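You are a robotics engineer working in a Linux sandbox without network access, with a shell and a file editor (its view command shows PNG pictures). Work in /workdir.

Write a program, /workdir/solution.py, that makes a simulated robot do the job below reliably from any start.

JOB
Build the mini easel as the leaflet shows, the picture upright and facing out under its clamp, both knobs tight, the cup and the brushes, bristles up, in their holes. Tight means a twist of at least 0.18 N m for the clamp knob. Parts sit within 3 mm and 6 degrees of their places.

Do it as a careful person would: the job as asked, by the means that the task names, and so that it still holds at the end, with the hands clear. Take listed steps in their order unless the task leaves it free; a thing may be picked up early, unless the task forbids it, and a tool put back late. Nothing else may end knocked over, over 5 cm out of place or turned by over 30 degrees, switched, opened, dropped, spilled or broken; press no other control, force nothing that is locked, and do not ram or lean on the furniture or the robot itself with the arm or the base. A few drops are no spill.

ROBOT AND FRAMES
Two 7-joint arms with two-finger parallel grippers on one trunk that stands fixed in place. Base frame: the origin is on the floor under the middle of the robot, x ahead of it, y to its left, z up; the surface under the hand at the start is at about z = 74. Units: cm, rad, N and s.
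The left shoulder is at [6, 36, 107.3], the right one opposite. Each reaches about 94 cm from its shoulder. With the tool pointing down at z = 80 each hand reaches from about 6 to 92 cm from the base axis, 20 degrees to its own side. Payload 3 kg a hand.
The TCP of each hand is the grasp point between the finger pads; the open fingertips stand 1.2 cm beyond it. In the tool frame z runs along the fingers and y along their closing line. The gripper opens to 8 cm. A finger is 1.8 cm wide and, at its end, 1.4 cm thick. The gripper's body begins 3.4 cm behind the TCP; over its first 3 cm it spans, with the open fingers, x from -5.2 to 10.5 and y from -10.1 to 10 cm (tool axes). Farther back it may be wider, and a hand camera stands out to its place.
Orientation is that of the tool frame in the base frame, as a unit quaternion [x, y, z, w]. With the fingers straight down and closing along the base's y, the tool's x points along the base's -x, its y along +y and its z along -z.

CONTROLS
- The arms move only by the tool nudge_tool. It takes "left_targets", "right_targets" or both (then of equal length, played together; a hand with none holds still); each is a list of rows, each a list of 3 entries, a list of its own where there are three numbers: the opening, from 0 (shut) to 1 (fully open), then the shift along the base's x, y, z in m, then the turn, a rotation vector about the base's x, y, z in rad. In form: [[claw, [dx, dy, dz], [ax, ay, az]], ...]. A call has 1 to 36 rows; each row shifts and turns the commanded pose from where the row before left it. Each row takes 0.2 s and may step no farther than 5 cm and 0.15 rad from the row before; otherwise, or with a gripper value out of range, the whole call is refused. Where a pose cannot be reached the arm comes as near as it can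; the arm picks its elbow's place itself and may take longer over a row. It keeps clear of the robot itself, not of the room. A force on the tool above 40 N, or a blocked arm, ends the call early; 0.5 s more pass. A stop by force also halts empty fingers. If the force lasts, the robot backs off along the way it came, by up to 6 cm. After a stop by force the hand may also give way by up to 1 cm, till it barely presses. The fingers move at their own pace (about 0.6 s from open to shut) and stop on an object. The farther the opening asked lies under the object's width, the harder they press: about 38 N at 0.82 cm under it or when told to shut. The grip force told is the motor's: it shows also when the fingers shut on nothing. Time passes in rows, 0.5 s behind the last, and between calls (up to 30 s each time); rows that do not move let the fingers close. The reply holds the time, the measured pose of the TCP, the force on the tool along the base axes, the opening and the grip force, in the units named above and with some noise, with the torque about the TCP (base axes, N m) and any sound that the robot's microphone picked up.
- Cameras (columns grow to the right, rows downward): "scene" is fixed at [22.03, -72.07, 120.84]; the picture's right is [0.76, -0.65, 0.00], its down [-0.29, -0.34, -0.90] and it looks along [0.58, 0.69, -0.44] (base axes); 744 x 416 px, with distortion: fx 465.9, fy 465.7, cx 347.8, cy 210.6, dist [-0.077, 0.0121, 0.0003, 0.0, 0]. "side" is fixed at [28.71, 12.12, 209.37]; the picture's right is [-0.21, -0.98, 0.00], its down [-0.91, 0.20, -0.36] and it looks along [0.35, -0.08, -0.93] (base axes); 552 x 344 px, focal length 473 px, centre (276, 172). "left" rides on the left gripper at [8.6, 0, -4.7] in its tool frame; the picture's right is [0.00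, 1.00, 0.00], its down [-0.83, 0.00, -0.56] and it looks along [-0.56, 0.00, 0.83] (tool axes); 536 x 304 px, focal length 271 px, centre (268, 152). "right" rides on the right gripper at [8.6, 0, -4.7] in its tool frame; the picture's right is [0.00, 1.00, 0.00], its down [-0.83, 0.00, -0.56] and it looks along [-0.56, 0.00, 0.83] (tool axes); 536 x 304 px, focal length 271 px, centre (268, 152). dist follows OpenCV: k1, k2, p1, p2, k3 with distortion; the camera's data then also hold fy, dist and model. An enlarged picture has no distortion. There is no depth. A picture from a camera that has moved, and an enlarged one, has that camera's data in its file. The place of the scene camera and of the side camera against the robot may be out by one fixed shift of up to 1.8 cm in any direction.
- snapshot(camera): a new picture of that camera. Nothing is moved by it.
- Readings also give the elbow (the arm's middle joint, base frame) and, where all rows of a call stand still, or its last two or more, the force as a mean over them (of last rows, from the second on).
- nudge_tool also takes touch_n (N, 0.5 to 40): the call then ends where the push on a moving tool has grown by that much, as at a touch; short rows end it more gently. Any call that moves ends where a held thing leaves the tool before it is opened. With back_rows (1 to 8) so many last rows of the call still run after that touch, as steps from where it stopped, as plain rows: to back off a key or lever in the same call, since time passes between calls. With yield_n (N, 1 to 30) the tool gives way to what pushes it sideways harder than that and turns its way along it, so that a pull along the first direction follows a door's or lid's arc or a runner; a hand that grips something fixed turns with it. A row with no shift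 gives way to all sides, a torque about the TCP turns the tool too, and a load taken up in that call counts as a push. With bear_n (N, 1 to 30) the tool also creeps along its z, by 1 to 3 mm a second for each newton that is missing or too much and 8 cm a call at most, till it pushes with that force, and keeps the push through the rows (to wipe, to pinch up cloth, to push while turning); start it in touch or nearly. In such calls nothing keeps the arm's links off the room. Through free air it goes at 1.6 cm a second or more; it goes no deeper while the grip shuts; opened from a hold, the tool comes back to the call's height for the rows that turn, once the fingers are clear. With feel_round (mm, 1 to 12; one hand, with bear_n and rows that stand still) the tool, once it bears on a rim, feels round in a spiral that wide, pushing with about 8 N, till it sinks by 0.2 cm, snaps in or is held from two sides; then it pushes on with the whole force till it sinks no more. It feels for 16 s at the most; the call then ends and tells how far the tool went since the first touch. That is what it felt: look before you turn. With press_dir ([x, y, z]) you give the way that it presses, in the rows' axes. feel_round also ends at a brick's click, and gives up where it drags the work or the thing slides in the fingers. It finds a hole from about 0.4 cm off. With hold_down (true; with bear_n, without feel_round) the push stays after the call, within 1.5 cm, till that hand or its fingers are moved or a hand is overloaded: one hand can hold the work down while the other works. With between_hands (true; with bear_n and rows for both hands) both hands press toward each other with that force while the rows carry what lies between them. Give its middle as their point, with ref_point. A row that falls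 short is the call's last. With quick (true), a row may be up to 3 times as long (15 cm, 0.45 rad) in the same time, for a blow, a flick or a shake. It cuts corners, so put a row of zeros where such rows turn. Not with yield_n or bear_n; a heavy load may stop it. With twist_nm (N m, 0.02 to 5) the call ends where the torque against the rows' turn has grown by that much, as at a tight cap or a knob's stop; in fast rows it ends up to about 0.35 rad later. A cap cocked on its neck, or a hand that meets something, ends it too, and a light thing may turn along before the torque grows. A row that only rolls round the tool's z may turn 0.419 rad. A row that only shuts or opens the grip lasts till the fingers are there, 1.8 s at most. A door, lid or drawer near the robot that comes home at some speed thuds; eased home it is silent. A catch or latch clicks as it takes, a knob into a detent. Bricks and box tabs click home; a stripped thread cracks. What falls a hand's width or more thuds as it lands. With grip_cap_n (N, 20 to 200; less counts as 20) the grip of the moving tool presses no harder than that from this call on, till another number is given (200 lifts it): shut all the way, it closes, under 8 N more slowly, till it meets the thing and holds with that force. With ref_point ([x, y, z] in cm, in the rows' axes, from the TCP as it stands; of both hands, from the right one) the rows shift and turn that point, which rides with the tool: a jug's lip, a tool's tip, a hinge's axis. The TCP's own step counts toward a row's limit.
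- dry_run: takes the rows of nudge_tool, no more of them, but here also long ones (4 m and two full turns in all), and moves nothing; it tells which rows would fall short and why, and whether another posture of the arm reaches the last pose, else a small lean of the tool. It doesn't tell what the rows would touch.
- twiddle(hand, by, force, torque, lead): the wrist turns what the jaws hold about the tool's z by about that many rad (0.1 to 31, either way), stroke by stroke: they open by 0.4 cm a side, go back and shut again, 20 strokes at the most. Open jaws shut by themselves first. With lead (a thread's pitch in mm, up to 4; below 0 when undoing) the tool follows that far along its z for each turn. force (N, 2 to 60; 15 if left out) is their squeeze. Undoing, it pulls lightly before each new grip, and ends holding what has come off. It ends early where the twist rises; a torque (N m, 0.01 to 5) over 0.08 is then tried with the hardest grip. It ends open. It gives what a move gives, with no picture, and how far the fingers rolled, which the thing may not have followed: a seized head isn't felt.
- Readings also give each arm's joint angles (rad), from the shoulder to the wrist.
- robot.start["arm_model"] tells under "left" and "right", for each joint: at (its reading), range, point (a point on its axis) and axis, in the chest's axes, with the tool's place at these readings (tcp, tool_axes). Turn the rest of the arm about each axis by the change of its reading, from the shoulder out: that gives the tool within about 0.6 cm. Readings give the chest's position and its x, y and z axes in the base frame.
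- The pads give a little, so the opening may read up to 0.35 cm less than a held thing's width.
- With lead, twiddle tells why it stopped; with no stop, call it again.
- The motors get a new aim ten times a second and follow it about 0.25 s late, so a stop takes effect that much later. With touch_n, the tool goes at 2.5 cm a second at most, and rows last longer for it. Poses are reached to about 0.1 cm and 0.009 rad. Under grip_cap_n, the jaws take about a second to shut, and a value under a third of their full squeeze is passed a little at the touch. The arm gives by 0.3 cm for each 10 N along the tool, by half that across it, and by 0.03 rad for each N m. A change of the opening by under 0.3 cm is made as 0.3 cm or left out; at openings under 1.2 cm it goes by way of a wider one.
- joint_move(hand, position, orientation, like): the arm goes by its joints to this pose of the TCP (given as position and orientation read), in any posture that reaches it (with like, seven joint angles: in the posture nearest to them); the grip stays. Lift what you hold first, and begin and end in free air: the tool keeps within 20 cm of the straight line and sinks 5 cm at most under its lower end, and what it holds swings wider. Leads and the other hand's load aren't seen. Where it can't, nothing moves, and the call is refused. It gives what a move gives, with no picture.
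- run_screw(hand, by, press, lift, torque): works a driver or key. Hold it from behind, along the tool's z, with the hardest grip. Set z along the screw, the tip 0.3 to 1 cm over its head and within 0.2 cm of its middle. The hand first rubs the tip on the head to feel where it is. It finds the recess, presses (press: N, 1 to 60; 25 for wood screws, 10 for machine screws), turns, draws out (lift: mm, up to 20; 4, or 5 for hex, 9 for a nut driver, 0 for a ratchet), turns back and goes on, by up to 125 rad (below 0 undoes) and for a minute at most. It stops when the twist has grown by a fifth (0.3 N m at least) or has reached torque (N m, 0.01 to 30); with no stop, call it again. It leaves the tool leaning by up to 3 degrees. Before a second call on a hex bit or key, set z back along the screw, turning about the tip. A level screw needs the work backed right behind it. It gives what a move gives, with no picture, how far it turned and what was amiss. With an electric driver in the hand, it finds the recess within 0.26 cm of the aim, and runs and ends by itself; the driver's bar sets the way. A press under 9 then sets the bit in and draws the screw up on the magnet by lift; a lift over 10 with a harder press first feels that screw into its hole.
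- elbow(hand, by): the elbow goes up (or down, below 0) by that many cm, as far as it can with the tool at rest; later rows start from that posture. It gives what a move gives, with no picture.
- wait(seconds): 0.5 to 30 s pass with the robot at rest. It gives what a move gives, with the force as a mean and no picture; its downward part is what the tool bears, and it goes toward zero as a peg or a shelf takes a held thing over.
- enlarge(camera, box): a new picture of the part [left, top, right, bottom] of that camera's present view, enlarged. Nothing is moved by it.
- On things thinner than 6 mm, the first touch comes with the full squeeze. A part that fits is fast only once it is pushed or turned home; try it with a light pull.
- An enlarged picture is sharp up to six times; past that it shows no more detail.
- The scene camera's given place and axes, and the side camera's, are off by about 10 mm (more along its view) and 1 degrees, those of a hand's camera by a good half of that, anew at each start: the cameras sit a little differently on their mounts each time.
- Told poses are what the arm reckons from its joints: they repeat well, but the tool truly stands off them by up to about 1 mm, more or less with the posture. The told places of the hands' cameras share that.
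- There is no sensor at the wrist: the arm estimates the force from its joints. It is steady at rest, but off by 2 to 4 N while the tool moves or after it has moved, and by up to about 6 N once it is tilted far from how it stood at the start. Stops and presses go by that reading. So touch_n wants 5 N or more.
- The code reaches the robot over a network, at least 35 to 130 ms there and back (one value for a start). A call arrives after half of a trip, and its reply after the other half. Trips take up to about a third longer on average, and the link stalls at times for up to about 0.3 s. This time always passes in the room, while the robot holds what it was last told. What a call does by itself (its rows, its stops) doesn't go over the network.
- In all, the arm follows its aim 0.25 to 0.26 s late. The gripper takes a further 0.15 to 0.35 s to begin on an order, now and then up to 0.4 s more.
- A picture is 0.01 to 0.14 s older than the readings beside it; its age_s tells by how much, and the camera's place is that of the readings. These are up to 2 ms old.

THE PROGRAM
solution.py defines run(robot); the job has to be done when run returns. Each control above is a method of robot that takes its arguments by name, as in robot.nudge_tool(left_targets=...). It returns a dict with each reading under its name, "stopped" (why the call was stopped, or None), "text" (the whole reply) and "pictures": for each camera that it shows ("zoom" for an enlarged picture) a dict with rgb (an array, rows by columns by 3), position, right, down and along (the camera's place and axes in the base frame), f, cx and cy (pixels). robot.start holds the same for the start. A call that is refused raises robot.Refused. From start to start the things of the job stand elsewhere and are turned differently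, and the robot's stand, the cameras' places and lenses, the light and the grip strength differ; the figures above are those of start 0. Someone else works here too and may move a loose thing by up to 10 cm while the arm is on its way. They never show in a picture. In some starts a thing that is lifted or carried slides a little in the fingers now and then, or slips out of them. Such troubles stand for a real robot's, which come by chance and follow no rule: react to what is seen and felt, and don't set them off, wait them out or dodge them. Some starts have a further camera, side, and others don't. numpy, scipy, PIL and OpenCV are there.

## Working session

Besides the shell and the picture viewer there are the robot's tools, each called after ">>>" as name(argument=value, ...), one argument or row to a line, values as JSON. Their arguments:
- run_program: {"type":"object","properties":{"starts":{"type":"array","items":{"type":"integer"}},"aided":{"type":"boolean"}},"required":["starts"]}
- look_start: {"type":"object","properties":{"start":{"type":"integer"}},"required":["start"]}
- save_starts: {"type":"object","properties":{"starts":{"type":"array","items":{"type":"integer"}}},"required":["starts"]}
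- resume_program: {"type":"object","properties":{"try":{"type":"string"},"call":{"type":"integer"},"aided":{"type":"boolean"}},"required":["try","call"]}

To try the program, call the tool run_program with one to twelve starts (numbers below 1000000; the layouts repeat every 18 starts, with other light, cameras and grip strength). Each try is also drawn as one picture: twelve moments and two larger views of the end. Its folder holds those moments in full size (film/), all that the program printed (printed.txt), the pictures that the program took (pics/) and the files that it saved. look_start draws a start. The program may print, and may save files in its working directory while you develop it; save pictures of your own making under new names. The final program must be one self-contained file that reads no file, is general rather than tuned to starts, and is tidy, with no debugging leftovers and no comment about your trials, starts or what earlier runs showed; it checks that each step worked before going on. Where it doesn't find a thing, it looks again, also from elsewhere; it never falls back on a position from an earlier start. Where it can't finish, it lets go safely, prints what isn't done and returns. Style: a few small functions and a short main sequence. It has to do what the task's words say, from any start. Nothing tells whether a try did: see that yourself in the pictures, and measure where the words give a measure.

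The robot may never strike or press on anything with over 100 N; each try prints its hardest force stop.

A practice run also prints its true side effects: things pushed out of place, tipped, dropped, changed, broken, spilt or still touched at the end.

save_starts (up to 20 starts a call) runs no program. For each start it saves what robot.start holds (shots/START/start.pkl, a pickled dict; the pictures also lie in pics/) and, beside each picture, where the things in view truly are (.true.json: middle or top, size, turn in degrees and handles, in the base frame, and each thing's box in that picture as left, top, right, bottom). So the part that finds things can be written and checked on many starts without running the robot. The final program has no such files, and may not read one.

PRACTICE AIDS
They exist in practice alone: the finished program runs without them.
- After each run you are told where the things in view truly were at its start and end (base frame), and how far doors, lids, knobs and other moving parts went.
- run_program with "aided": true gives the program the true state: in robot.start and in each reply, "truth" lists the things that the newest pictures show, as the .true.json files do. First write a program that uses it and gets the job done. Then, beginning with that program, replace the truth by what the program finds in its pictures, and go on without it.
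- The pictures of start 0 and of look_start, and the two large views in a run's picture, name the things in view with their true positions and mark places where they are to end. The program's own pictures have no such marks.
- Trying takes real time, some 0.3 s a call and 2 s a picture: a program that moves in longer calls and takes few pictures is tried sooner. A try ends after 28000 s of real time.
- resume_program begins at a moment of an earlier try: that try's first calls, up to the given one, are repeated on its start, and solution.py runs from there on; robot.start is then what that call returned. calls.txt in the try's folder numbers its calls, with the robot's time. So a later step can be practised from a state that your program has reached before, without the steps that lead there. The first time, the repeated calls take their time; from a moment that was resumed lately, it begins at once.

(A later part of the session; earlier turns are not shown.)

```bash
cd /workdir && cat src/5_*.py src/6_*.py
```

```text
# ---------------------------------------------------------------- planning

Hold = namedtuple("Hold", "point width symmetry leans entry release")
# point: the TCP's place in the part; symmetry: how many ways round it fits; leans: of the tool, to seat it;
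# entry and release: the heights over its seat where it goes in and is let go.
HOLDS = dict(
    base=Hold(BLOCK @ shift(z=-1.5), 3.4, 1, (0,), 0, 0),
    post=Hold(shift(z=19.55), 1.6, 4, (0, 0.25), 3.6, 0),
    spacer=Hold(shift(z=1.45), 3.0, 4, (0,), 19.1, 14.7),
    ledge=Hold(shift(z=1.35), 5.2, 1, (0,), 16.9, 12.0),
    canvas=Hold(shift(z=10.0), 1.6, 1, (0,), 0.8, 0),
    clamp=Hold(shift(z=1.45), 5.1, 1, (0,), 4.8, 0),
    rail=Hold(shift(z=1.35), 2.4, 2, (0,), 2.0, 0),
    knob=Hold(shift(z=1.5), 2.66, 10, (0,), 0.8, 0.7),
    cup=Hold(shift(z=4.0), 4.0, 12, (0, 0.3), 1.95, 0),
    brush=Hold(shift(z=10.5), 1.0, 12, (0, 0.3), 1.95, 0))
LIFT = 6.0                                          # frees any part and clears the low ones
Plan = namedtuple("Plan", "merit arm grasp start goal")


def opening_for(part):
    return HOLDS[part.kind].width + 1.1


def fits_hand(kind, grasp):
    return min(box_distance(apply(inv(grasp), SHAPES[kind].skin), box) for box in HAND) > 0.15


@cache
def grasps(kind, aside=False):
    """Tool poses in a part's frame, each with its cost. There are more for only moving it on the table."""
    hold = HOLDS[kind]
    leans = (0, 0.3, -0.3, 0.5, -0.5) if aside else hold.leans
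    slides = (0, -4, 4) if aside and kind in ("base", "ledge", "clamp", "rail") else (0,)
    found = [(hold.point @ tool_at((slide, 0, 0.3 * (lean not in hold.leans)), flip, lean), 0.5 * abs(lean) + 0.06 * abs(slide))
             for flip, lean, slide in product((0, pi)[:1 + hold.symmetry % 2], leans, slides)]
    return {number: entry for number, entry in enumerate(found) if fits_hand(kind, entry[0])}


@cache
def grasps_all_round(kind):
    """The like for a part that has fallen over: the same two faces, but from any side."""
    shape, found = SHAPES[kind], []
    half = np.ptp(shape.bounds, axis=1) / 2
    slides = np.outer((0, 0.5, -0.5), half * (half == half.max()) * (1, 0, 1))[:1 + 2 * (half.max() > 5)]
    for flip, lean, slide, short in product((0, pi)[:1 + HOLDS[kind].symmetry % 2], np.arange(40) * pi / 20, slides, (0.8, 1.3)):
        tool = tool_at(shape.middle + slide, flip, lean)
        depth = ((half + np.sign(tool[:3, 2]) * slide) / (abs(tool[:3, 2]) + 1e-9)).min()
        found.append((tool @ shift(z=-max(short, depth - 1.8)), 0.03 * norm(slide) + 0.2 * (short - 0.8)))
    return {number: entry for number, entry in enumerate(found) if fits_hand(kind, entry[0])}


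def grasps_aside(part):
    return grasps_all_round(part.kind) if part.fallen else grasps(part.kind, True)


def twins(part):
    """The turns that leave a part looking the same."""
    return frame(turn=np.outer(np.linspace(0, 2 * pi, HOLDS[part.kind].symmetry, endpoint=False), (0, 0, 1)))


def grips(bench, part, pose, around, choice):
    """For each arm and grasp that can serve a pose: how well, and at which of the poses that look alike."""
    found, poses = {}, pose @ twins(part)
    for arm, (number, (grasp, cost)) in product(bench.arms, choice.items()):
        tools = poses @ grasp
        handy = (tools[:, 2, 2] < -0.55) & (abs(tools[:, 2, 1]) < 0.45)
        if not handy.any():
            continue
        tools = tools[handy]
        stages = np.concatenate([tools, tools @ shift(z=-4), tools @ shift(z=-9), shift(z=7) @ tools])
        merit = np.minimum(arm.skeleton(stages)[2], 1).reshape(4, -1).min(0)
        if merit.max() > 0.1:
            room = arm.room(stages, around, opening_for(part)).reshape(4, -1).min(0)
            merit = np.minimum(merit, np.interp(room, (0.2, 0.7, 2.5), (0, 0.6, 1))) - 0.2 * (1 + tools[:, 2, 2])
            twist = np.array([abs(arm.split(tool)[6] - arm.bearing(pose[:3, 3])) for tool in tools])
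            best = np.argmax(merit - 0.04 * twist - abs(tools[:, 2, 1]) * part.fallen)
            if merit[best] > 0.1:
                found[arm, number] = Plan(merit[best] * (1 - cost), arm, grasp, poses[handy][best], poses[handy][best])
    return found


def best_plan(starts, goals):
    """The best way to carry a part in one grip, or None."""
    pairs = [(starts[key], goals[key]) for key in starts if key in goals]
    plans = [a._replace(merit=2 / (1 / a.merit + 1 / b.merit), goal=b.goal) for a, b in pairs]
    return max(plans, key=lambda plan: plan.merit, default=None)


class Seating:
    """The ways to seat a part on a base at some site, among the things that are there at its turn."""

    def __init__(self, bench, part, site):
        turn, hold = bench.job.index(part), HOLDS[part.kind]
        self.bench, self.part, self.easel = bench, part, [Part(p.kind, site @ p.seat) for p in bench.job[:turn]]
        self.around = self.easel + bench.job[turn + 1:] + bench.fixtures
        self.choice = grasps(part.kind, part is bench.base)
        self.goals = grips(bench, part, site @ part.seat @ shift(z=hold.release), self.around, self.choice)
        self.merit = max((goal.merit for goal in self.goals.values()), default=-20)

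    def plan(self, pose):
        if self.easel and self.easel[0].distance(apply(pose, self.part.shape.skin)) < 1.5:
            return None
        return best_plan(grips(self.bench, self.part, pose, self.around, self.choice), self.goals)


def bare_under(bench, points):
    """The least distance of these points from the table's edge and from unknown things."""
    cells = np.clip(((points[:, :2] - GRID[0, 0]) / CELL).astype(int), 0, np.subtract(bench.bare.shape, 1))
    return bench.bare[cells[:, 0], cells[:, 1]].min()


def choose_site(bench):
    """A pose for the base, facing the robot, that both hands reach well and that needs few parts moved."""
    loose = [part for part in bench.job[1:] if part.holder is None]
    movable = [part for part in loose if grips(bench, part, part.pose, bench.others(*loose), grasps_aside(part))] + [bench.base]

    def cost(site):
        skin = apply(site, bench.base.shape.skin)
        if bare_under(bench, skin) < 1 or min(thing.distance(skin) for thing in bench.fixtures) < 4:
            return np.inf
        total = 0.02 * gap(site, bench.base.pose)[0]
        for part in bench.job:
            seating = Seating(bench, part, site)
            plan = seating.plan(part.pose)
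            total += 0.7 / plan.merit if plan else 3 - seating.merit if part in movable else 20
        return total

    return min((frame((x, y, bench.table), (0, 0, -pi / 2)) for x in range(46, 63, 4) for y in range(-8, 9, 4)), key=cost)


def free_spots(bench, part, around):
    """Upright poses for a part on the bare table, the near and roomy ones first."""
    spots, near = [], (42, 0) if part.fallen else part.pose[:2, 3]
    for x, y, yaw in product(range(30, 80, 4), range(-52, 53, 4), np.arange(0, 2 * pi / HOLDS[part.kind].symmetry, pi / 4)):
        spot = frame((x, y, bench.table), (0, 0, yaw))
        skin = apply(spot, part.shape.skin[::2])
        if bare_under(bench, skin) > 2 and (clear := min(thing.distance(skin) for thing in around)) > 2.5:
            spots.append((0.1 * norm(spot[:2, 3] - near) - min(clear, 10) + bench.dice.random(), spot))
    return [spot for _, spot in sorted(spots, key=lambda entry: entry[0])[:300]]


def resting(part, spot, angle):
    """The pose of a part that is tipped by an angle and touches the table at a spot."""
    skin = apply(turned(y=angle), part.shape.skin)
    return spot @ frame(-np.r_[skin.mean(0)[:2], skin[:, 2].min()], (0, angle, 0))


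def side_trip(bench, part, site):
    """A plan to set a part down at a free spot from where it can go straight to its seat, or None.

    A fallen part is set down as near to upright as one grip allows: askew, it drops onto the nearer face.
    """
    starts = grips(bench, part, part.pose, bench.others(part), grasps_aside(part))
    seating, choice = Seating(bench, part, site), {number: grasps_aside(part)[number] for _, number in starts}
    around = bench.others(part) + seating.easel
    spots = (spot for spot in (free_spots(bench, part, around) if starts else ())
             if (onward := seating.plan(spot)) and onward.merit > 0.9 * seating.merit)
    if part.fallen:
        level = [spot @ turned(z=bench.dice.uniform(-pi, pi)) for spot in islice(spots, 12)]
        tipped = [resting(part, spot, angle) for angle in (0, 0.4, pi / 2, pi / 2 + 0.4, pi) for spot in level]
        spots = [spot for spot in tipped if apply(spot, part.shape.middle)[2] < bench.table + 3.1]
    for spot in spots:
        plan = best_plan(starts, grips(bench, part, spot, around, choice))
        if plan and plan.merit > (0.4 if part.fallen else 0.7) * best_plan(starts, starts).merit:
            return plan
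    return None


def sharing(part, held, grasp, arm):
    """How well an arm's hand can see and grip a part that the other hand holds: over 0 will do, 1 is comfortable."""
    skin = apply(inv(grasp) @ held, SHAPES["hand"].skin)
    room = min(box_distance(skin, box) for box in HAND + finger_boxes(opening_for(part)))
    seen = room > 0.7 and arm.sees(grasp @ shift(z=-9), part.shape.skin[::3], [(SHAPES["hand"], held)])
    return min((room - 0.7) / 1.5, seen / 0.8)


def hand_over(bench, part):
    """Plans for one hand to pick up a fallen part and hold it out, and for the other to take it from there; or None."""
    count, dice, around, options = 4000, bench.dice, bench.others(part), []
    meetings = (frame(dice.uniform((36, -14, bench.table + 22), (58, 14, bench.table + 40), (count, 3)),
                      Rotation.random(count, dice).as_rotvec()) @ frame(-part.shape.middle))

    def ease(arm, grasp):
        tools = meetings @ grasp
        _, wrist, reach = arm.skeleton(tools)
        return np.min([reach, (arm.side * wrist[:, 1] - 6) / 10, (0.3 - tools[:, 2, 2]) / 0.8], axis=0)

    takers = [(goal, twin, np.minimum(*(ease(goal.arm, twin @ goal.grasp @ shift(z=-back)) for back in (0, 9))))
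              for goal in Seating(bench, part, bench.base.pose).goals.values() for twin in twins(part)]
    for start in grips(bench, part, part.pose, around, grasps_aside(part)).values():
        held = inv(part.pose) @ start.start @ start.grasp
        giving = ease(start.arm, held)
        for goal, twin, taking in takers:
            if goal.arm is not start.arm and (fit_in := sharing(part, held, twin @ goal.grasp, goal.arm)) > 0:
                for best in np.argsort(-(merits := np.minimum(giving, taking)))[:5]:
                    options.append((min(merits[best], 1) * fit_in * start.merit * goal.merit, meetings[best], held, start, goal, twin))
    for merit, meeting, held, start, goal, twin in sorted(options, key=lambda option: -option[0]):
        taker = meeting @ twin @ goal.grasp
        rooms = *start.arm.room([meeting @ held], around, 3), *goal.arm.room([taker, taker @ shift(z=-9)], around, 3)
        if merit > 0.03 and min(rooms) > BERTH:
            return start._replace(goal=meeting @ held @ inv(start.grasp)), goal._replace(start=meeting @ twin)
    return None


def blocker(bench, part):
    """The loose neighbour that keeps the hand from a part, if there is one."""
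    loose = [other for other in bench.job[1:] if other.holder is None and other is not part]
    ways = grips(bench, part, part.pose, bench.others(part, *loose), grasps(part.kind))
    plan = best_plan(ways, ways)
    rooms = {other: plan.arm.room([plan.start @ plan.grasp], [other], opening_for(part))[0] for other in loose if plan}
    return min((other for other in rooms if rooms[other] < 0.5), key=rooms.get, default=None)


def next_move(bench, part, site):
    """What to set aside, and how, so that a part can go to its seat: a neighbour in the way, or the part itself."""
    for mover in (blocker(bench, part), part):
        if mover and mover.holder is None and (plan := side_trip(bench, mover, site)):
            return mover, plan
    return None


# ---------------------------------------------------------------- measuring

WOBBLE = (0.02, 0.02, 0.03, 0.02, 0.02, 0.02)       # freedom of a post in its socket
RATTLE = (0.3, 0.3, 0.03, 0.015, 0.015, 0.05)       # and of a part in the rack or the stand
CREEP = (0.2, 0.2, 0.15, 0, 0, 0.012)               # and of the base between two looks
LOOSE = (0.4, 0.4, 0.4, 0.05, 0.05, 0.05)           # and of a part that has fallen or is held out
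SWAY = (0.2, 0.2, 0.04, 0.005, 0.004, 0.03)         # and of the rail on the loose posts
ASPECTS = (0, 0), (0, -0.45), (1.5, 0), (1.5, -0.45), (2.0, 0), (-0.7, -0.2)


def measure(arm, part, views, play=FLAT, reach=0.6, pivot=None, need=0.5, rivals=()):
    """Fits a part to the views, from where it is thought to be and from the rival poses; more widely if need be."""
    around, fits = outlines(arm.bench.others(part) + [arm.partner.hand]), []
    for scope in (1, 2.5):
        fits += [fit(part.shape, pose, views, np.multiply(play, scope), reach * scope, pivot, around)
                 for pose in (part.pose, *rivals)]
        pose, match = max(fits, key=lambda entry: (entry[1] - 0.3).sum() + 2 * (entry is fits[0]))
        if match.mean() > 0.7:
            break
    if match.sum() < need * (len(match) + 10):
        raise Trouble(f"the {part.kind} is not where it was expected")
    part.put(pose, part.holder)


def vantages(arm, point, distance, aspects):
    """For these yaws and leans, the tool poses that look at a point and have room."""
    tools = np.array([arm.vantage(point, distance, yaw, lean) for yaw, lean in aspects])
    return tools[(arm.room(tools, arm.bench.parts, arm.width) > 2) & (arm.skeleton(tools)[2] > 0.3)]


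def tour(arm, point, distance):
    return vantages(arm, point, distance, [(arm.bearing(point) / 2 - arm.side * yaw, lean) for yaw, lean in ASPECTS])


def views_around(arm, points, distance):
    arm.bench.use(arm)
    views = []
    for tool in tour(arm, points.mean(0), distance):
        with suppress(Trouble):
            arm.travel(tool)
            views.append(arm.look(points, 2.5))
    return views


def calibrate(arm, parts):
    """Finds how the camera sits on its hand by looking from several sides at the handiest of these parts."""
    part = max(parts, key=lambda part: len(tour(arm, part.middle, 32)) + 1.5 * arm.bench.dice.random())
    views = views_around(arm, part.skin, 32)
    pose, mount, around = part.pose, arm.mount, outlines(arm.bench.others(part))
    for reach in (3.5, 1.2, 0.4):
        pose, match = fit(part.shape, pose, views, (1, 1, 0.1, 0, 0, 0.1), reach, None, around, calibrate=True)
    if match.mean() < 0.6 or len(views) < 2:
        arm.mount = mount
        raise Trouble(f"the views of the {part.kind} do not agree")
    part.put(shift(z=arm.bench.table - pose[2, 3]) @ pose)


def plainest(bench, part, pose):
    """Of the poses that look like this one, the one that is most nearly upright and level."""
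    if part.kind in ("spacer", "rail") and pose[2, 2] < 0:
        pose = pose @ frame(2 * part.shape.middle, (pi, 0, 0))
    if tilt(pose) < 0.1 and abs(pose[2, 3] - bench.table) < 0.35:
        return frame((*pose[:2, 3], bench.table), (0, 0, heading(pose)))
    if HOLDS[part.kind].symmetry > 4 and 0.3 < tilt(pose) < pi - 0.3:
        return pose @ turned(z=np.arctan2(pose[2, 1], pose[2, 0]))
    return pose


def inspect(bench, part, guesses):
    """Looks from close by at the place where a lost part may be, and puts it there if its edges show."""
    middle, around = apply(guesses[0], part.shape.middle), outlines(bench.others(part))
    arm = max(bench.arms, key=lambda arm: len(tour(arm, middle, 30)) + bench.dice.random())
    views = views_around(arm, apply(guesses[0], part.shape.skin), 30)
    for count, reach in ((30, 1.0), (5, 0.5)):
        fits = [fit(part.shape, pose, views, np.multiply(LOOSE, 3), reach, pose @ frame(part.shape.middle), around)
                for pose in guesses[:count]]
        fits.sort(key=lambda entry: -(entry[1] - 0.5).sum())
        guesses = [pose for pose, _ in fits]
    if fits[0][1].sum() > 0.55 * (len(fits[0][1]) + 20):
        part.put(plainest(bench, part, guesses[0]))


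def hunt(bench, part, views):
    """Seeks a part that may have fallen anywhere, in up to three likely places."""
    survey, ruled_out = Survey(bench, views), [NOWHERE[:3, 3]]
    while part.offset is NOWHERE and len(ruled_out) < 4:
        guesses = survey.guesses(part, ruled_out)
        inspect(bench, part, guesses)
        ruled_out.append(apply(guesses[0], part.shape.middle))


def standing_posts(bench):
    return sorted((post for post in bench.all("post") if post.holder is bench.base), key=lambda post: post.offset[0, 3])


def on_posts(part):
    return part.kind not in ("base", "post", "cup", "brush")


def bearers(bench, part):
    """What a part goes on, the base or one or two posts, each with the points of it that matter."""
    if not on_posts(part):
        return {bench.base: apply(bench.base.pose, bench.base.shape.edge[::12])}
    heights = (21.9, 22.2, POST_TIP) if part.kind == "knob" else (15, 17, 19, 21, 22, POST_TIP)
    return {post: apply(post.pose, [(0, 0, z) for z in heights])
            for post in standing_posts(bench) if abs(post.offset - part.seat)[0, 3] < 9}


def follow_rail(arm, reach):
    """Measures the rail and leans each post so that it goes through its hole."""
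    rail = arm.bench.all("rail")[0]
    measure(arm, rail, [arm.look(rail.skin)], SWAY, reach)
    for post in standing_posts(arm.bench):
        x, y, z = min(apply(inv(post.pose) @ rail.pose, [(x, 0, 0) for x in POST_X]), key=norm)
        post.put(post.pose @ turned(-y / z, x / z) @ shift(z=z - POST_WOOD), post.holder)


def sight(arm, part, reach):
    """Measures what a part goes on: the base, and how the posts lean in their sockets."""
    base = arm.bench.base
    with suppress(Trouble if on_posts(part) else ()):
        measure(arm, base, [arm.look(base.skin)], CREEP, reach, need=0.4)
    if part.kind == "knob":
        follow_rail(arm, reach)
        reach = 0.1
    for post, points in bearers(arm.bench, part).items():
        if post is not base:
            measure(arm, post, [arm.look(points)], WOBBLE, reach, post.pose @ shift(z=1.0), 0.25)


def seat_of(bench, part):
    """Where a part goes, on the base or along the posts as they stand."""
    if not on_posts(part):
        return bench.base.pose @ part.seat
    x, y, z = (inv(RISER) @ part.seat)[:3, 3]
    left, right = (apply(post.pose, [(0, 0, 0), (0, 0, POST_WOOD)]) for post in standing_posts(bench))
    foot, top = left + (right - left) * (x - POST_X[0]) / np.ptp(POST_X)
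    up = unit(top - foot)
    back = unit(np.cross(up, right[1] - left[1]))
    return np.vstack([np.c_[np.cross(back, up), back, up, foot], (0, 0, 0, 1)]) @ shift(0, y, z)


def nearby(arm, tool, merit):
    """Of the poses with room around and above a tool pose, the one with the most merit."""
    tools = np.array([shift(*step) @ tool for step in product(range(-12, 13, 4), range(-12, 13, 4), (0, 4, 8))])
    roomy = arm.room(tools, arm.bench.others(arm.load), arm.width, arm.load) > 1.2
    return max([tool, *tools[roomy]], key=lambda near: merit(near) - 0.02 * gap(near, tool)[0])


def clutter_behind(arm, tool):
    """The share of the load that the camera would see against other things than the bare table."""
    camera, bench = tool @ arm.mount, arm.bench
    rays = apply(tool @ arm.load.offset, arm.load.shape.skin[::3]) - camera[:3, 3]
    ground = camera[:3, 3] + rays * (bench.table - camera[2, 3]) / np.minimum(rays[:, 2:], -0.1)
    return hidden(ground, camera, outlines(bench.others(arm.load)), 0.8).mean()


def slid(part):
    """The poses to which a held part may have slid between the pads."""
    closing = part.holder.pose[:3, 1]
    down = unit(closing * closing[2] - (0, 0, 1))
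    return [frame(drop * down) @ part.pose for drop in np.arange(0.6, 3.1, 0.6)]


def grasp_of(arm):
    """Measures how the load sits between the pads, where it may have slid; gives the tool's pose in its frame."""
    part = arm.load
    arm.travel(nearby(arm, arm.aim, lambda tool: -2 * clutter_behind(arm, tool)))
    views = [arm.look(points, 0.8) for points in (part.skin, part.skin[part.shape.skin[:, 2] < 2])]
    measure(arm, part, views, (0.2, 0.1, 0.15, 0.004, 0.015, 0.006), 0.4, arm.pose, 0.3, slid(part))
    return inv(part.offset)


def seated(arm, part):
    """Looks at a part from the front, and if need be from other sides; tells whether it is down in its seat."""
    bench, placed = arm.bench, part.pose
    middle, front = part.skin.mean(0), heading(bench.base.pose) + pi / 2
    for tool in vantages(arm, middle, 30, [(front + yaw, lean) for lean in (0.35, 0) for yaw in (0, 0.6, -0.6)])[:3]:
        arm.travel(tool)
        with suppress(Trouble):
            measure(arm, part, [arm.look(part.skin)], (0.2, 0.1, 0.3, 0.02, 0.03, 0.02), 0.5)
            if abs(inv(placed) @ part.pose)[2, 3] < 0.35:
                return True
        part.put(placed, part.holder)
    return False
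```

```bash
cd /workdir && cat src/7_*.py dev.py x17.py x10.py mk.sh brief.sh t12.py
```

```text
# ---------------------------------------------------------------- handling

PITCH, TWIST = 1.0, 0.3                             # of the knobs' thread in mm, and their tightening in N m


def check_on(arm, part):
    """Measures a part from just before the grip; it counts as lost if it is not there."""
    views, middle = [arm.look(part.skin)], part.pose @ frame(part.shape.middle)
    if part.holder is arm.partner:
        return measure(arm, part, views, LOOSE, pivot=middle, rivals=slid(part))
    try:
        if part.holder:
            return measure(arm, part, views, RATTLE)
        if tilt(part.pose) > 0.01:
            return measure(arm, part, views, np.divide(LOOSE, 3), pivot=middle)
        return measure(arm, part, views, rivals=[part.pose @ turned(z=pi)] * (TURNS.get(part.kind) == 2))
    except Trouble:
        part.put(NOWHERE)
        raise


def take(part, plan):
    """Looks at a part from close by, grips it and lifts it free, or has the other hand let go of it."""
    arm, grasp, giver = plan.arm, plan.grasp, plan.arm.partner
    arm.bench.use(arm)
    part.put(plan.start, part.holder)
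    arm.grip(opening_for(part))
    arm.travel(part.pose @ grasp @ shift(z=-9))
    check_on(arm, part)
    if gap(part.pose, plan.start)[1] > 0.5:
        raise Trouble(f"the {part.kind} lies the other way round")
    tool = part.pose @ grasp
    arm.go(tool @ shift(z=-4))
    if arm.feel(tool, 12) and gap(arm.pose, tool)[0] > 0.5:
        raise Trouble(f"the fingers met something at the {part.kind}")
    arm.grip(0)
    if abs(arm.width + 0.1 - HOLDS[part.kind].width) > 0.35:
        arm.grip(opening_for(part))
        raise Trouble(f"the fingers missed the {part.kind}")
    gripped = arm.pose @ shift(z=(inv(arm.pose) @ tool)[2, 3]) @ inv(grasp)
    if giver.load:
        let_go(giver, gripped, arm)
        giver.park()
    else:
        part.home = part.pose, part.holder
        part.put(gripped, arm)
        arm.go(shift(z=LIFT) @ arm.aim, step=1.0)


def let_go(arm, pose, holder=None):
    """Leaves the load at a pose and draws the hand back."""
    part = arm.load
    part.put(pose, holder)
    arm.grip(opening_for(part))
    arm.go(arm.aim @ shift(z=-7))


def move(part, plan):
    """Carries a part to another place on the table. Where it may tip there, it is sought afresh."""
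    arm, spot, fallen = plan.arm, plan.goal, part.fallen
    take(part, plan)
    with suppress(Trouble if fallen else ()):
        grasp_of(arm)
    arm.travel(shift(z=LIFT) @ spot @ inv(part.offset))
    arm.bring(shift(z=-0.4) @ spot)
    if arm.empty or (part.pose - spot)[2, 3] > 0.45:
        raise Trouble(f"the {part.kind} did not come down on the table")
    let_go(arm, NOWHERE if fallen else spot)
    if fallen:
        arm.bench.mishap = spot[:2, 3]
        survey(arm.bench)


def threaded(arm):
    """Turns the knob onto its stud; tells whether the thread took, in which case a pull is felt or lifts the rail."""
    rail, rolls = arm.bench.all("rail")[0], np.linspace(0.3, 1.5, 5)
    arm.play([arm.aim @ turned(z=roll) for roll in rolls], bear_n=5)
    arm.rest()
    follow_rail(arm, 0.3)
    down, knob, rail_down = arm.aim, arm.load.pose, rail.pose
    held_back = arm.feel(down @ shift(z=-0.8))
    arm.rest()
    with suppress(Trouble):
        measure(arm, rail, [arm.look(rail.skin)], (0.1, 0.1, 0.2, 0.01, 0.03, 0.01), 0.4, knob, rivals=[rail_down @ shift(z=0.7)])
    rise = (rail.pose @ inv(rail_down) @ knob - knob)[2, 3]
    rail.put(rail_down, rail.holder)
    if held_back or rise > 0.25:
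        arm.feel(down @ shift(z=0.3))
        return True
    arm.play([arm.aim @ turned(z=-roll) for roll in rolls])
    return False


def peck(arm, seat, entry, release):
    """Lowers the load into a seat; where it meets a rim, tries a little to each side. Tells whether it went in."""
    part = arm.load
    for aside in [(0, 0), *polygon(6, 0.13)]:
        goal = seat @ shift(*aside)
        for height in (entry + 0.9, entry + 0.4, release - 0.5 * (release < 1)):
            if arm.bring(goal @ shift(z=height)):
                break
        deep = (inv(seat) @ part.pose)[2, 3] < release + 0.4
        if arm.empty or deep and (part.kind != "knob" or threaded(arm)):
            return True
        arm.bring(goal @ shift(z=entry + 0.9), 25)
    arm.bring(seat @ shift(z=entry + 2), 25)
    return False


def insert(arm, twin):
    """One try at putting the load into its seat; tells whether it went deep enough to be let go."""
    bench, part = arm.bench, arm.load
    hold = HOLDS[part.kind]
    before = shift(0, -2.5 * (part.kind == "canvas"), hold.entry + 2) @ twin @ grasp_of(arm)
    target = np.vstack(list(bearers(bench, part).values()))
    arm.travel(nearby(arm, seat_of(bench, part) @ before, lambda tool: arm.sees(tool, target, [(part.shape, tool @ part.offset)])))
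    sight(arm, part, 0.7)
    arm.travel(seat_of(bench, part) @ before)
    with suppress(Trouble):
        sight(arm, part, 0.2)
    return peck(arm, seat_of(bench, part), hold.entry, hold.release)


def tighten(arm):
    """Runs the knob in the fingers down its stud; tells whether the twist rose as asked at the end of the thread."""
    rolled = 0
    for _ in range(6):
        reply = arm.read(arm.robot.twiddle(hand=arm.name, by=31, torque=TWIST, lead=PITCH))
        arm.aim, rolled, stopped = arm.pose, rolled + reply["fingers rolled"], reply["stopped"] or ""
        if "nothing" in stopped or "torque" in stopped and rolled > 25:
            break
    return "torque" in stopped


def press_home(arm, ledge):
    """Pushes down a ledge that hangs askew on the posts, with the fingertips between them."""
    top, seat = (ledge.pose @ tool_at((0, LEDGE_HOLES, height), pi / 2, 0.75) for height in (17, 2.3))
    arm.grip(0)
    arm.travel(top)
    arm.feel(seat, 15)
    arm.go(top)
    arm.grip(3)


def mount(part, plan):
    """Takes a part, leaves it in its seat and checks that it is there."""
    arm, bench = plan.arm, plan.arm.bench
    twin = inv(bench.base.pose @ part.seat @ shift(z=HOLDS[part.kind].release)) @ plan.goal
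    take(part, plan)
    if not any(insert(arm, twin) for _ in range(3)):
        raise Trouble(f"the {part.kind} does not go in")
    fast = part.kind != "knob" or tighten(arm)
    let_go(arm, seat_of(bench, part) @ twin, bench.base)
    for _ in range(3 if part.kind == "ledge" else 1):
        if fast and seated(arm, part):
            return
        if part.kind == "ledge":
            press_home(arm, part)
    part.put(NOWHERE)
    raise Trouble(f"the {part.kind} is not in its seat")


def make_way(bench, part, site, due=True):
    """Does what is needed before one hand can take a part straight to its seat; gives the plan for that, or None."""
    for _ in range(6):
        if plan := Seating(bench, part, site).plan(part.pose):
            return plan
        if due and part.fallen and part.kind not in ("spacer", "knob", "cup") and (plans := hand_over(bench, part)):
            take(part, giving := plans[0])
            giving.arm.travel(giving.goal @ inv(part.offset))
            return plans[1]
        if not (detour := next_move(bench, part, site)):
            break
        move(*detour)
    return None


def put_back(arm):
    """Returns the load to where it was taken from or, failing that, lowers it where it is."""
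    part = arm.load
    pose, holder = part.home
    with suppress(Trouble):
        arm.travel(shift(z=LIFT + 2) @ pose @ inv(part.offset))
        if holder and peck(arm, pose, 2.6, 0):
            return let_go(arm, pose, holder)
    arm.feel(shift(z=arm.bench.table - 0.4 - part.skin[:, 2].min()) @ arm.aim)
    return let_go(arm, NOWHERE if holder or part.fallen else part.pose)


def clear_hands(bench):
    """After a mishap: draws the hands back, empties and parks them."""
    bench.mishap = bench.busy.pose[:2, 3]
    for arm in sorted(bench.arms, key=lambda arm: arm.load is not None):
        arm.rest()
        arm.aim = arm.pose
        if arm.load and arm.empty:
            arm.load.put(NOWHERE)
        arm.play(arm.path(arm.aim, [shift(z=4) @ arm.aim if arm.load else arm.aim @ shift(z=-4)], 1.0))
        if arm.load:
            put_back(arm)
        arm.park()


# ---------------------------------------------------------------- the job

def survey(bench):
    """Looks over the table, if need be again from elsewhere, till the place of every part is known."""
    views = []
    for stray in (0, 1, 1):
        views += bench.look_around(stray)
        bench.find_all(views)
        for part in bench.missing:
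            if bench.begun and part in bench.job[1:]:
                hunt(bench, part, views)
        if not bench.missing:
            return views
    raise Trouble(f"the {bench.missing[0].kind} cannot be found")


def prepare(bench):
    """Finds the parts, and how the cameras sit on the hands."""
    for arm in bench.arms:
        arm.go(shift(z=bench.table + 38 - arm.pose[2, 3]) @ arm.pose)
    bench.arms[1].park()
    views = survey(bench)
    for arm in bench.arms[::-1]:
        calibrate(arm, bench.all("base") + bench.all("ledge") + bench.all("rail"))
    bench.find_all(views)
    if bench.missing:
        raise Trouble(f"the {bench.missing[0].kind} cannot be found")
    canvas, = bench.all("canvas")
    canvas.put(max(canvas.pose, canvas.pose @ turned(z=pi), key=lambda pose: blooms(views, pose)), canvas.holder)
    for kind in ("spacer", "knob"):
        left, right = bench.all(kind)
        left.offset, right.offset = sorted((left.offset, right.offset), key=lambda pose: -pose[1, 3])
    bench.begun = True


def place_base(bench):
    """Stands the base where both hands can work on it, after moving what it would put out of reach."""
    site = choose_site(bench)
    for part in bench.job[1:]:
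        if part.holder is None:
            make_way(bench, part, site, due=False)
    if not (plan := make_way(bench, bench.base, site)):
        raise Trouble("no hand can bring the base into reach")
    move(bench.base, plan)


def recalibrate(bench):
    for arm in (bench.busy, bench.busy.partner):
        calibrate(arm, [bench.base])


def install(bench, part):
    """Brings a part to its seat, unless it has dropped into that by itself."""
    seats = bench.base.pose @ part.seat @ twins(part)
    if any(np.less(gap(seat, part.pose), (0.6, 0.15)).all() for seat in seats):
        return part.put(part.pose, bench.base)
    if not (plan := make_way(bench, part, bench.base.pose)):
        raise Trouble(f"no hand can bring the {part.kind} to its place")
    return mount(part, plan)


def persist(step, bench, *things):
    """Does a step; after a mishap, clears the hands, looks at everything afresh and tries again."""
    for attempt in range(6):
        try:
            if attempt:
                clear_hands(bench)
            if attempt and bench.begun:
                survey(bench)
            return step(bench, *things)
        except (Trouble, bench.busy.robot.Refused) as trouble:
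            reason = trouble
            print(f"Trying again: {reason}.")
    raise Trouble(reason)


def run(robot):
    bench = Bench(robot)
    try:
        for step in (prepare, place_base, recalibrate):
            persist(step, bench)
        for part in bench.job[1:]:
            persist(install, bench, part)
    except Trouble as trouble:
        print(f"Stopped: {trouble}. Not in place:", ", ".join(p.kind for p in bench.job[1:] if p.holder is not bench.base))
        with suppress(Trouble):
            clear_hands(bench)
    with suppress(Trouble):
        bench.busy.park()


# ======== development hooks ========
import pickle, time, sys, traceback
np.set_printoptions(precision=2, suppress=True, linewidth=170)
_LOG = open('log.txt', 'w'); _N = [0]; _CALL = [0]
def say(*a):
    _print(f'[{_CALL[0]}]', *a, file=_LOG, flush=True)
_print = print
def six(T): return np.r_[T[:3, 3], np.degrees(turn_of(T))]
def overlay(view, items, blockers=(), k=1.5):
    im = cv2.resize(view.rgb[..., ::-1], None, fx=k, fy=k, interpolation=cv2.INTER_CUBIC)
    for (shape, pose), col in zip(items, [(255, 0, 255), (0, 255, 255), (255, 255, 0)] * 9):
        P = apply(pose, shape.outline(apply(inv(pose), view.camera[:3, 3]))[0])
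        P = P[view.shows(P, [(shape, pose), *blockers])]
        for u in view.pixels(apply(inv(view.camera), P)):
            cv2.circle(im, tuple(np.round(((u + 0.5) * k - 0.5) * 8).astype(int).tolist()), 9, col, -1, cv2.LINE_AA, 3)
    return im
_fit = fit; _FITS = []
def fit(shape, pose, views, *a, **k):
    out, share = _fit(shape, pose, views, *a, **k); _FITS.append('%.2f/%.0f' % (share.mean(), (share - 0.3).sum()))
    if k.get('calibrate'): say('  calib share %.2f' % share.mean())
    return out, share
_measure = globals().get('measure')
def measure(arm, part, views, *a, **k):
    _FITS.clear(); before = part.pose; _N[0] += 1
    try: return _measure(arm, part, views, *a, **k)
    finally:
        say(f'  fit#{_N[0]} {part.kind}', 'held' if part.holder is arm else '', ' '.join(_FITS), 'moved', six(inv(before) @ part.pose), 'at', part.pose[:3, 3])
        ims = [overlay(v, [(part.shape, part.pose)], outlines(arm.bench.others(part))) for v in views[:3]]
        cv2.imwrite(f'fit{_N[0]:03d}_{part.kind}.jpg', np.vstack(ims), [1, 85])
class Spy:
    def __init__(s, r): s._r = r; s.start = r.start; s.Refused = r.Refused; s.truth = r.start.get('truth')
    def __getattr__(s, n):
        f = getattr(s._r, n)
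        def call(**k):
            rep = f(**k); _CALL[0] += 1
            if rep.get('truth') is not None: s.truth = rep['truth']
            extra = [l for l in rep['text'].split('\n') if not l.startswith(('left_', 'right_', 't:', 'chest', 'taken')) and 'joints allow' not in l and 'of its own' not in l and 'every row' not in l and n != 'elbow' and 'stops so far' not in l and not l.startswith('stopped')]
            if (rep['stopped'] and 'as much as was asked' not in rep['stopped']) or extra: say('   >', n, {a: b for a, b in k.items() if 'targets' not in a}, (rep['stopped'] or '')[:110], [e[:300] for e in extra])
            return rep
        return call
NAMES = {'easel base': 'base', 'easel post': 'post', 'spacer block': 'spacer', 'stubby brush': 'brush', 'canvas ledge': 'ledge', 'posy canvas': 'canvas', 'canvas clamp': 'clamp', 'top rail': 'rail', 'dipping cup': 'cup', 'clamp knob': 'knob', 'canvas holder': 'stand', 'parts holder': 'rack', 'easel leaflet': 'leaflet'}
def true_poses(truth):
    out = {}
    for t in truth: out.setdefault(NAMES.get(t['name'], t['name']), []).append(frame((*t['centre'][:2], t['foot_top_z'][0]), (0, 0, np.radians(t['yaw']))))
    return out
def tell(robot, *kinds):
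    for t in robot.truth or []:
        if NAMES.get(t['name']) in kinds or (not kinds and t['tilt'] > 13 and 'leaflet' not in t['name']): say('   TRUE', NAMES.get(t['name']), t['centre'], 'yaw', t['yaw'], 'tilt', t['tilt'], t['foot_top_z'])

SCENE = {}; ROBOT = [None]
def scene_zoom(P, rad, cam='scene'):
    p = SCENE[cam]
    v = apply(inv(camera_pose(p)), P); u = p['f'] * v[:2] / v[2] + [p['cx'], p['cy']]; h = p['f'] * rad / v[2]
    size = np.array(p['size']); half = np.array([h * size[0] / size[1], h]); half = np.minimum(half, size / 2 - 1); u = np.clip(u, half + 0.01, size - half - 0.01)
    return ROBOT[0].enlarge(camera=cam, box=np.r_[u - half, u + half].tolist())['pictures']['zoom']['rgb']
def snap(name, P, rad): cv2.imwrite(f'z{_CALL[0]:04d}_{name}.jpg', scene_zoom(P, rad)[..., ::-1])
class Packer(pickle.Pickler):
    def persistent_id(s, o):
        if isinstance(o, type) and o.__name__ in ('Bench', 'Arm', 'Part', 'View', 'Shape', 'Plan'): return ('g', o.__name__)
        if o is NOWHERE: return ('g', 'NOWHERE')
        if isinstance(o, Spy): return ('robot', 0)
        if isinstance(o, Shape): return next((('shape', k) for k, v in SHAPES.items() if v is o), None)
        if isinstance(o, np.ndarray) and o.ndim == 3 and o.dtype == 'f4' and o.shape[2] == 3 and o.size > 99999: return ('none', 0)
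class Unpacker(pickle.Unpickler):
    def persistent_load(s, p): return globals()[p[1]] if p[0] == 'g' else ROBOT[0] if p[0] == 'robot' else SHAPES[p[1]] if p[0] == 'shape' else None
def save(bench, name, loud=True, **more):
    with open(name + '.pkl', 'wb') as f: Packer(f).dump(dict(scene=SCENE, call=_CALL[0], n=_N[0], bench=bench, truth=ROBOT[0].truth, **more))
    loud and say('SAVED', name)
def unpack(path):
    d = Unpacker(open(path, 'rb')).load()
    for v in d.get('views', ()): v.image = cv2.GaussianBlur(np.sqrt(v.rgb.astype('f4') / 255), (0, 0), 0.7)
    return d
def restore(robot, path):
    ROBOT[0] = robot; d = unpack(path); SCENE.update(d['scene']); _CALL[0], _N[0] = d['call'], d['n']
    return d['bench']
def hook(name, before=None, after=None):
    owner, _, attr = name.rpartition('.'); space = globals()[owner] if owner else None
    f = getattr(space, attr) if owner else globals()[name]
    def g(*a, **k):
        if before: before(*a, **k)
        r = f(*a, **k)
        if after: after(r, *a, **k)
        return r
    setattr(space, attr, g) if owner else globals().__setitem__(name, g)
def traced(f):
    def g(robot):
        robot = ROBOT[0] = Spy(robot); globals()['print'] = lambda *a: say('PRINT', *a)
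        if 'scene' in robot.start['pictures']:
            p = robot.start['pictures']['scene']; SCENE['scene'] = dict({k: v for k, v in p.items() if k != 'rgb'}, size=p['rgb'].shape[1::-1])
        try: f(robot)
        except Exception:
            say(*[f'{t.name}:{t.lineno}' for t in traceback.extract_tb(sys.exc_info()[2]) if t.name != 'g'], repr(sys.exc_info()[1])); sys.stdout.write(traceback.format_exc().split('\n')[-2][-150:])
    return g
def state(p): return p.kind + (' none' if p.offset is NOWHERE else ' at %s tilt %.0f' % (p.middle.round(1), np.degrees(tilt(p.pose))))
def near_truth(p):
    ts = [t for t in ROBOT[0].truth or [] if NAMES.get(t['name']) == p.kind]
    return [(t['centre'], t['tilt']) for t in sorted(ts, key=lambda t: norm(p.middle - t['centre']))[:1 + (p.offset is NOWHERE)]]
hook('take', lambda part, plan: say('TAKE', part.kind, plan.arm.name, 'merit %.2f' % plan.merit, 'from', plan.start[:2, 3], 'tilt %.0f' % np.degrees(tilt(plan.start)), 'to', plan.goal[:3, 3], 'tilt %.0f' % np.degrees(tilt(plan.goal)), 'tool z', (plan.start @ plan.grasp)[:3, 2], (plan.goal @ plan.grasp)[:3, 2]),
     lambda r, part, plan: say('  width', plan.arm.width, 'F', plan.arm.force))
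hook('calibrate', None, lambda r, arm, parts: say('  mount', arm.name, six(inv(arm.told_mount) @ arm.mount)))
hook('Arm.bring', None, lambda r, arm, seat, *a: say('  bring', 'TOUCH' if r else '', six(inv(seat) @ arm.load.pose), 'F', arm.force))
hook('Bench.find_all', None, lambda r, b, v: say('found', [(p.kind, *p.pose[:2, 3].round(1).tolist(), round(np.degrees(heading(p.pose)))) for p in b.parts if p.holder is None], 'missing', [p.kind for p in b.missing]))
hook('sight', None, lambda r, arm, part, reach: on_posts(part) and say('  tips', *[apply(inv(RISER) @ p.offset, (0, 0, POST_TIP)) for p in standing_posts(arm.bench)]))
hook('take', lambda part, plan: save(plan.arm.bench, 't%d' % _CALL[0], False))
hook('place_base', lambda b: save(b, 's0'))
hook('install', lambda b, part: save(b, 's%d_%d' % (b.job.index(part), _CALL[0])), lambda r, b, part: ('scene' in SCENE and snap(part.kind, apply(b.base.pose, (0, 2, 13)), 15), tell(ROBOT[0], part.kind)))
hook('seated', None, lambda r, arm, part: say('  SEATED', part.kind, r))
hook('clear_hands', lambda b: (save(b, 'c%d' % _CALL[0]), say('  clear', [(a.load and a.load.kind, a.width) for a in b.arms], b.busy.pose[:3, 3]), snap('trouble', b.busy.pose[:3, 3] * (1, 1, 0) + (0, 0, 85), 25)))
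hook('threaded', None, lambda r, arm: say('  THREADED', r))
hook('hunt', lambda b, part, views: save(b, 'h%d' % _CALL[0], False, part=part, views=views))
hook('hand_over', None, lambda r, b, part: say('  HANDOVER', r is not None))
hook('let_go', lambda arm, pose, holder=None: isinstance(holder, Arm) and snap('handover', arm.pose[:3, 3], 25))
_VIEWS = []
hook('views_around', None, lambda r, *a: _VIEWS.__setitem__(slice(None), r))
def inspected(r, b, part, guesses):
    say('INSPECT', len(guesses), 'guesses', len(_VIEWS), 'views', apply(guesses[0], part.shape.middle), '->', state(part), near_truth(part), 'fits', *sorted(_FITS[-5:])[:-3:-1]); _FITS.clear()
    save(b, 'i%d' % _CALL[0], False, part=part, views=_VIEWS, guesses=guesses)
    if _VIEWS: cv2.imwrite(f'i{_CALL[0]:04d}_{part.kind}.jpg', np.vstack([overlay(v, [(part.shape, guesses[0] if part.offset is NOWHERE else part.pose)], outlines(b.others(part)), 1) for v in _VIEWS[:3]]), [1, 85])
hook('inspect', None, inspected)
def _fail_fast(b):
    try: return _survey(b)
    except Trouble as t: raise RuntimeError(str(t))
_survey = survey; survey = _fail_fast

# practice: the fingers let chosen parts fall once, somewhere on the way to the seat
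import os
_dice = None
KINDS = globals().get('KINDS', ('post', 'spacer', 'ledge', 'clamp', 'rail', 'knob', 'cup', 'brush')); CHANCE = globals().get('CHANCE', 0.5); _DONE = set()
_insert = insert
def insert(arm, twin):
    global _dice; _dice = _dice or np.random.default_rng(int(abs(arm.bench.base.pose[0, 3]) * 1e6))
    part = arm.load
    if part.kind in KINDS and id(part) not in _DONE:
        _DONE.add(id(part))
        if _dice.random() < CHANCE:
            goal = seat_of(arm.bench, part) @ shift(z=HOLDS[part.kind].entry + 2) @ twin @ inv(part.offset)
            poses = arm.path(arm.aim, arm.route(goal), 3.0); k = _dice.integers(1, len(poses))
            arm.play(poses[:k]); say('DROP', state(part))
            arm.claw = (arm.width + 1.2) / 8; arm.play(poses[k:k + 3]); arm.rest(); arm.grip(0)
            raise Trouble('practice drop')
    return _insert(arm, twin)
run = traced(run)
run = traced(run)
#!/bin/bash
# mk.sh experiment.py : builds a development solution.py
cd /workdir; cat src/[1-9]*.py dev.py "$@" > solution.py; python3 -c "import ast;ast.parse(open('solution.py').read())"
#!/bin/bash
# brief.sh runs/NNN_start* : the notable lines of each log
for d in "$@"; do echo "== $d: $(grep -c TAKE $d/log.txt) takes, $(tail -1 $d/calls.txt)"; python3 - $d/log.txt <<'PY'
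import sys,re
last=''
for l in open(sys.argv[1]):
    l=re.sub(' +',' ',l.strip()); m=re.search(r'fit#\d+ (\w+) held.*moved \[ ?(\S+) (\S+) (\S+) (\S+) (\S+) (\S+?) ?\]',l)
    if 'TAKE' in l: last=l.split()[2]
    if m:
        v=[float(x) for x in m.groups()[1:]]
        if v[2]<-0.3 or max(map(abs,v[3:]))>3 or abs(v[0])>0.5: print('  slide',l.split()[0],l.split()[1],m.group(1),v)
    elif 'practice drop' in l: pass
    elif any(k in l for k in ('PRINT','Trouble(','Error(','Refused(','False','DROP','INSPECT')) or (' > ' in l and 'twiddle' not in l and 'thud' not in l) or ('TAKE' in l and int(re.search(r'tilt (\d+)',l).group(1))>13): print(' ',l[:230])
PY
done 2>&1 | head -${N:-70}
# offline hunt: t12.py runs/NNN_startK/hCALL.pkl ...
exec(open('off.py').read())
import glob
for path in sys.argv[1:]:
    d=unpack(path); b,part,views=d['bench'],d['part'],d['views']
    
    b.mishap=getattr(b,'mishap',unpack(sorted(glob.glob(os.path.dirname(path)+"/c*.pkl"),key=lambda f:int(f.split("/c")[-1][:-4]))[0])["bench"].busy.pose[:2,3])
    t0=time.time(); s=Survey(b,views); out=[NOWHERE[:3,3]]
    for _ in range(2):
        g=s.guesses(part,out); m=apply(g[0],part.shape.middle); out.append(m)
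        print(path,part.kind,len(g),m,'tilts',[round(np.degrees(tilt(x))) for x in g[:8]],'%.0fs'%(time.time()-t0))
    print('   true',[(t['centre'],t['tilt']) for t in d['truth'] if NAMES.get(t['name'])==part.kind])
    g=s.guesses(part,out[:1]); ev=s.evidence(part)
    ims=[np.hstack([overlay(v,[(part.shape,g[0])],(),1),cv2.cvtColor(np.clip(e*127+127,0,255).astype('u1'),cv2.COLOR_GRAY2BGR)]) for v,e in zip(views,ev)]
    cv2.imwrite('view/h.png',cv2.resize(np.vstack([np.hstack(ims[i:i+2]) for i in range(0,len(ims)//2*2,2)]),None,fx=.7,fy=.7,interpolation=cv2.INTER_AREA))
```

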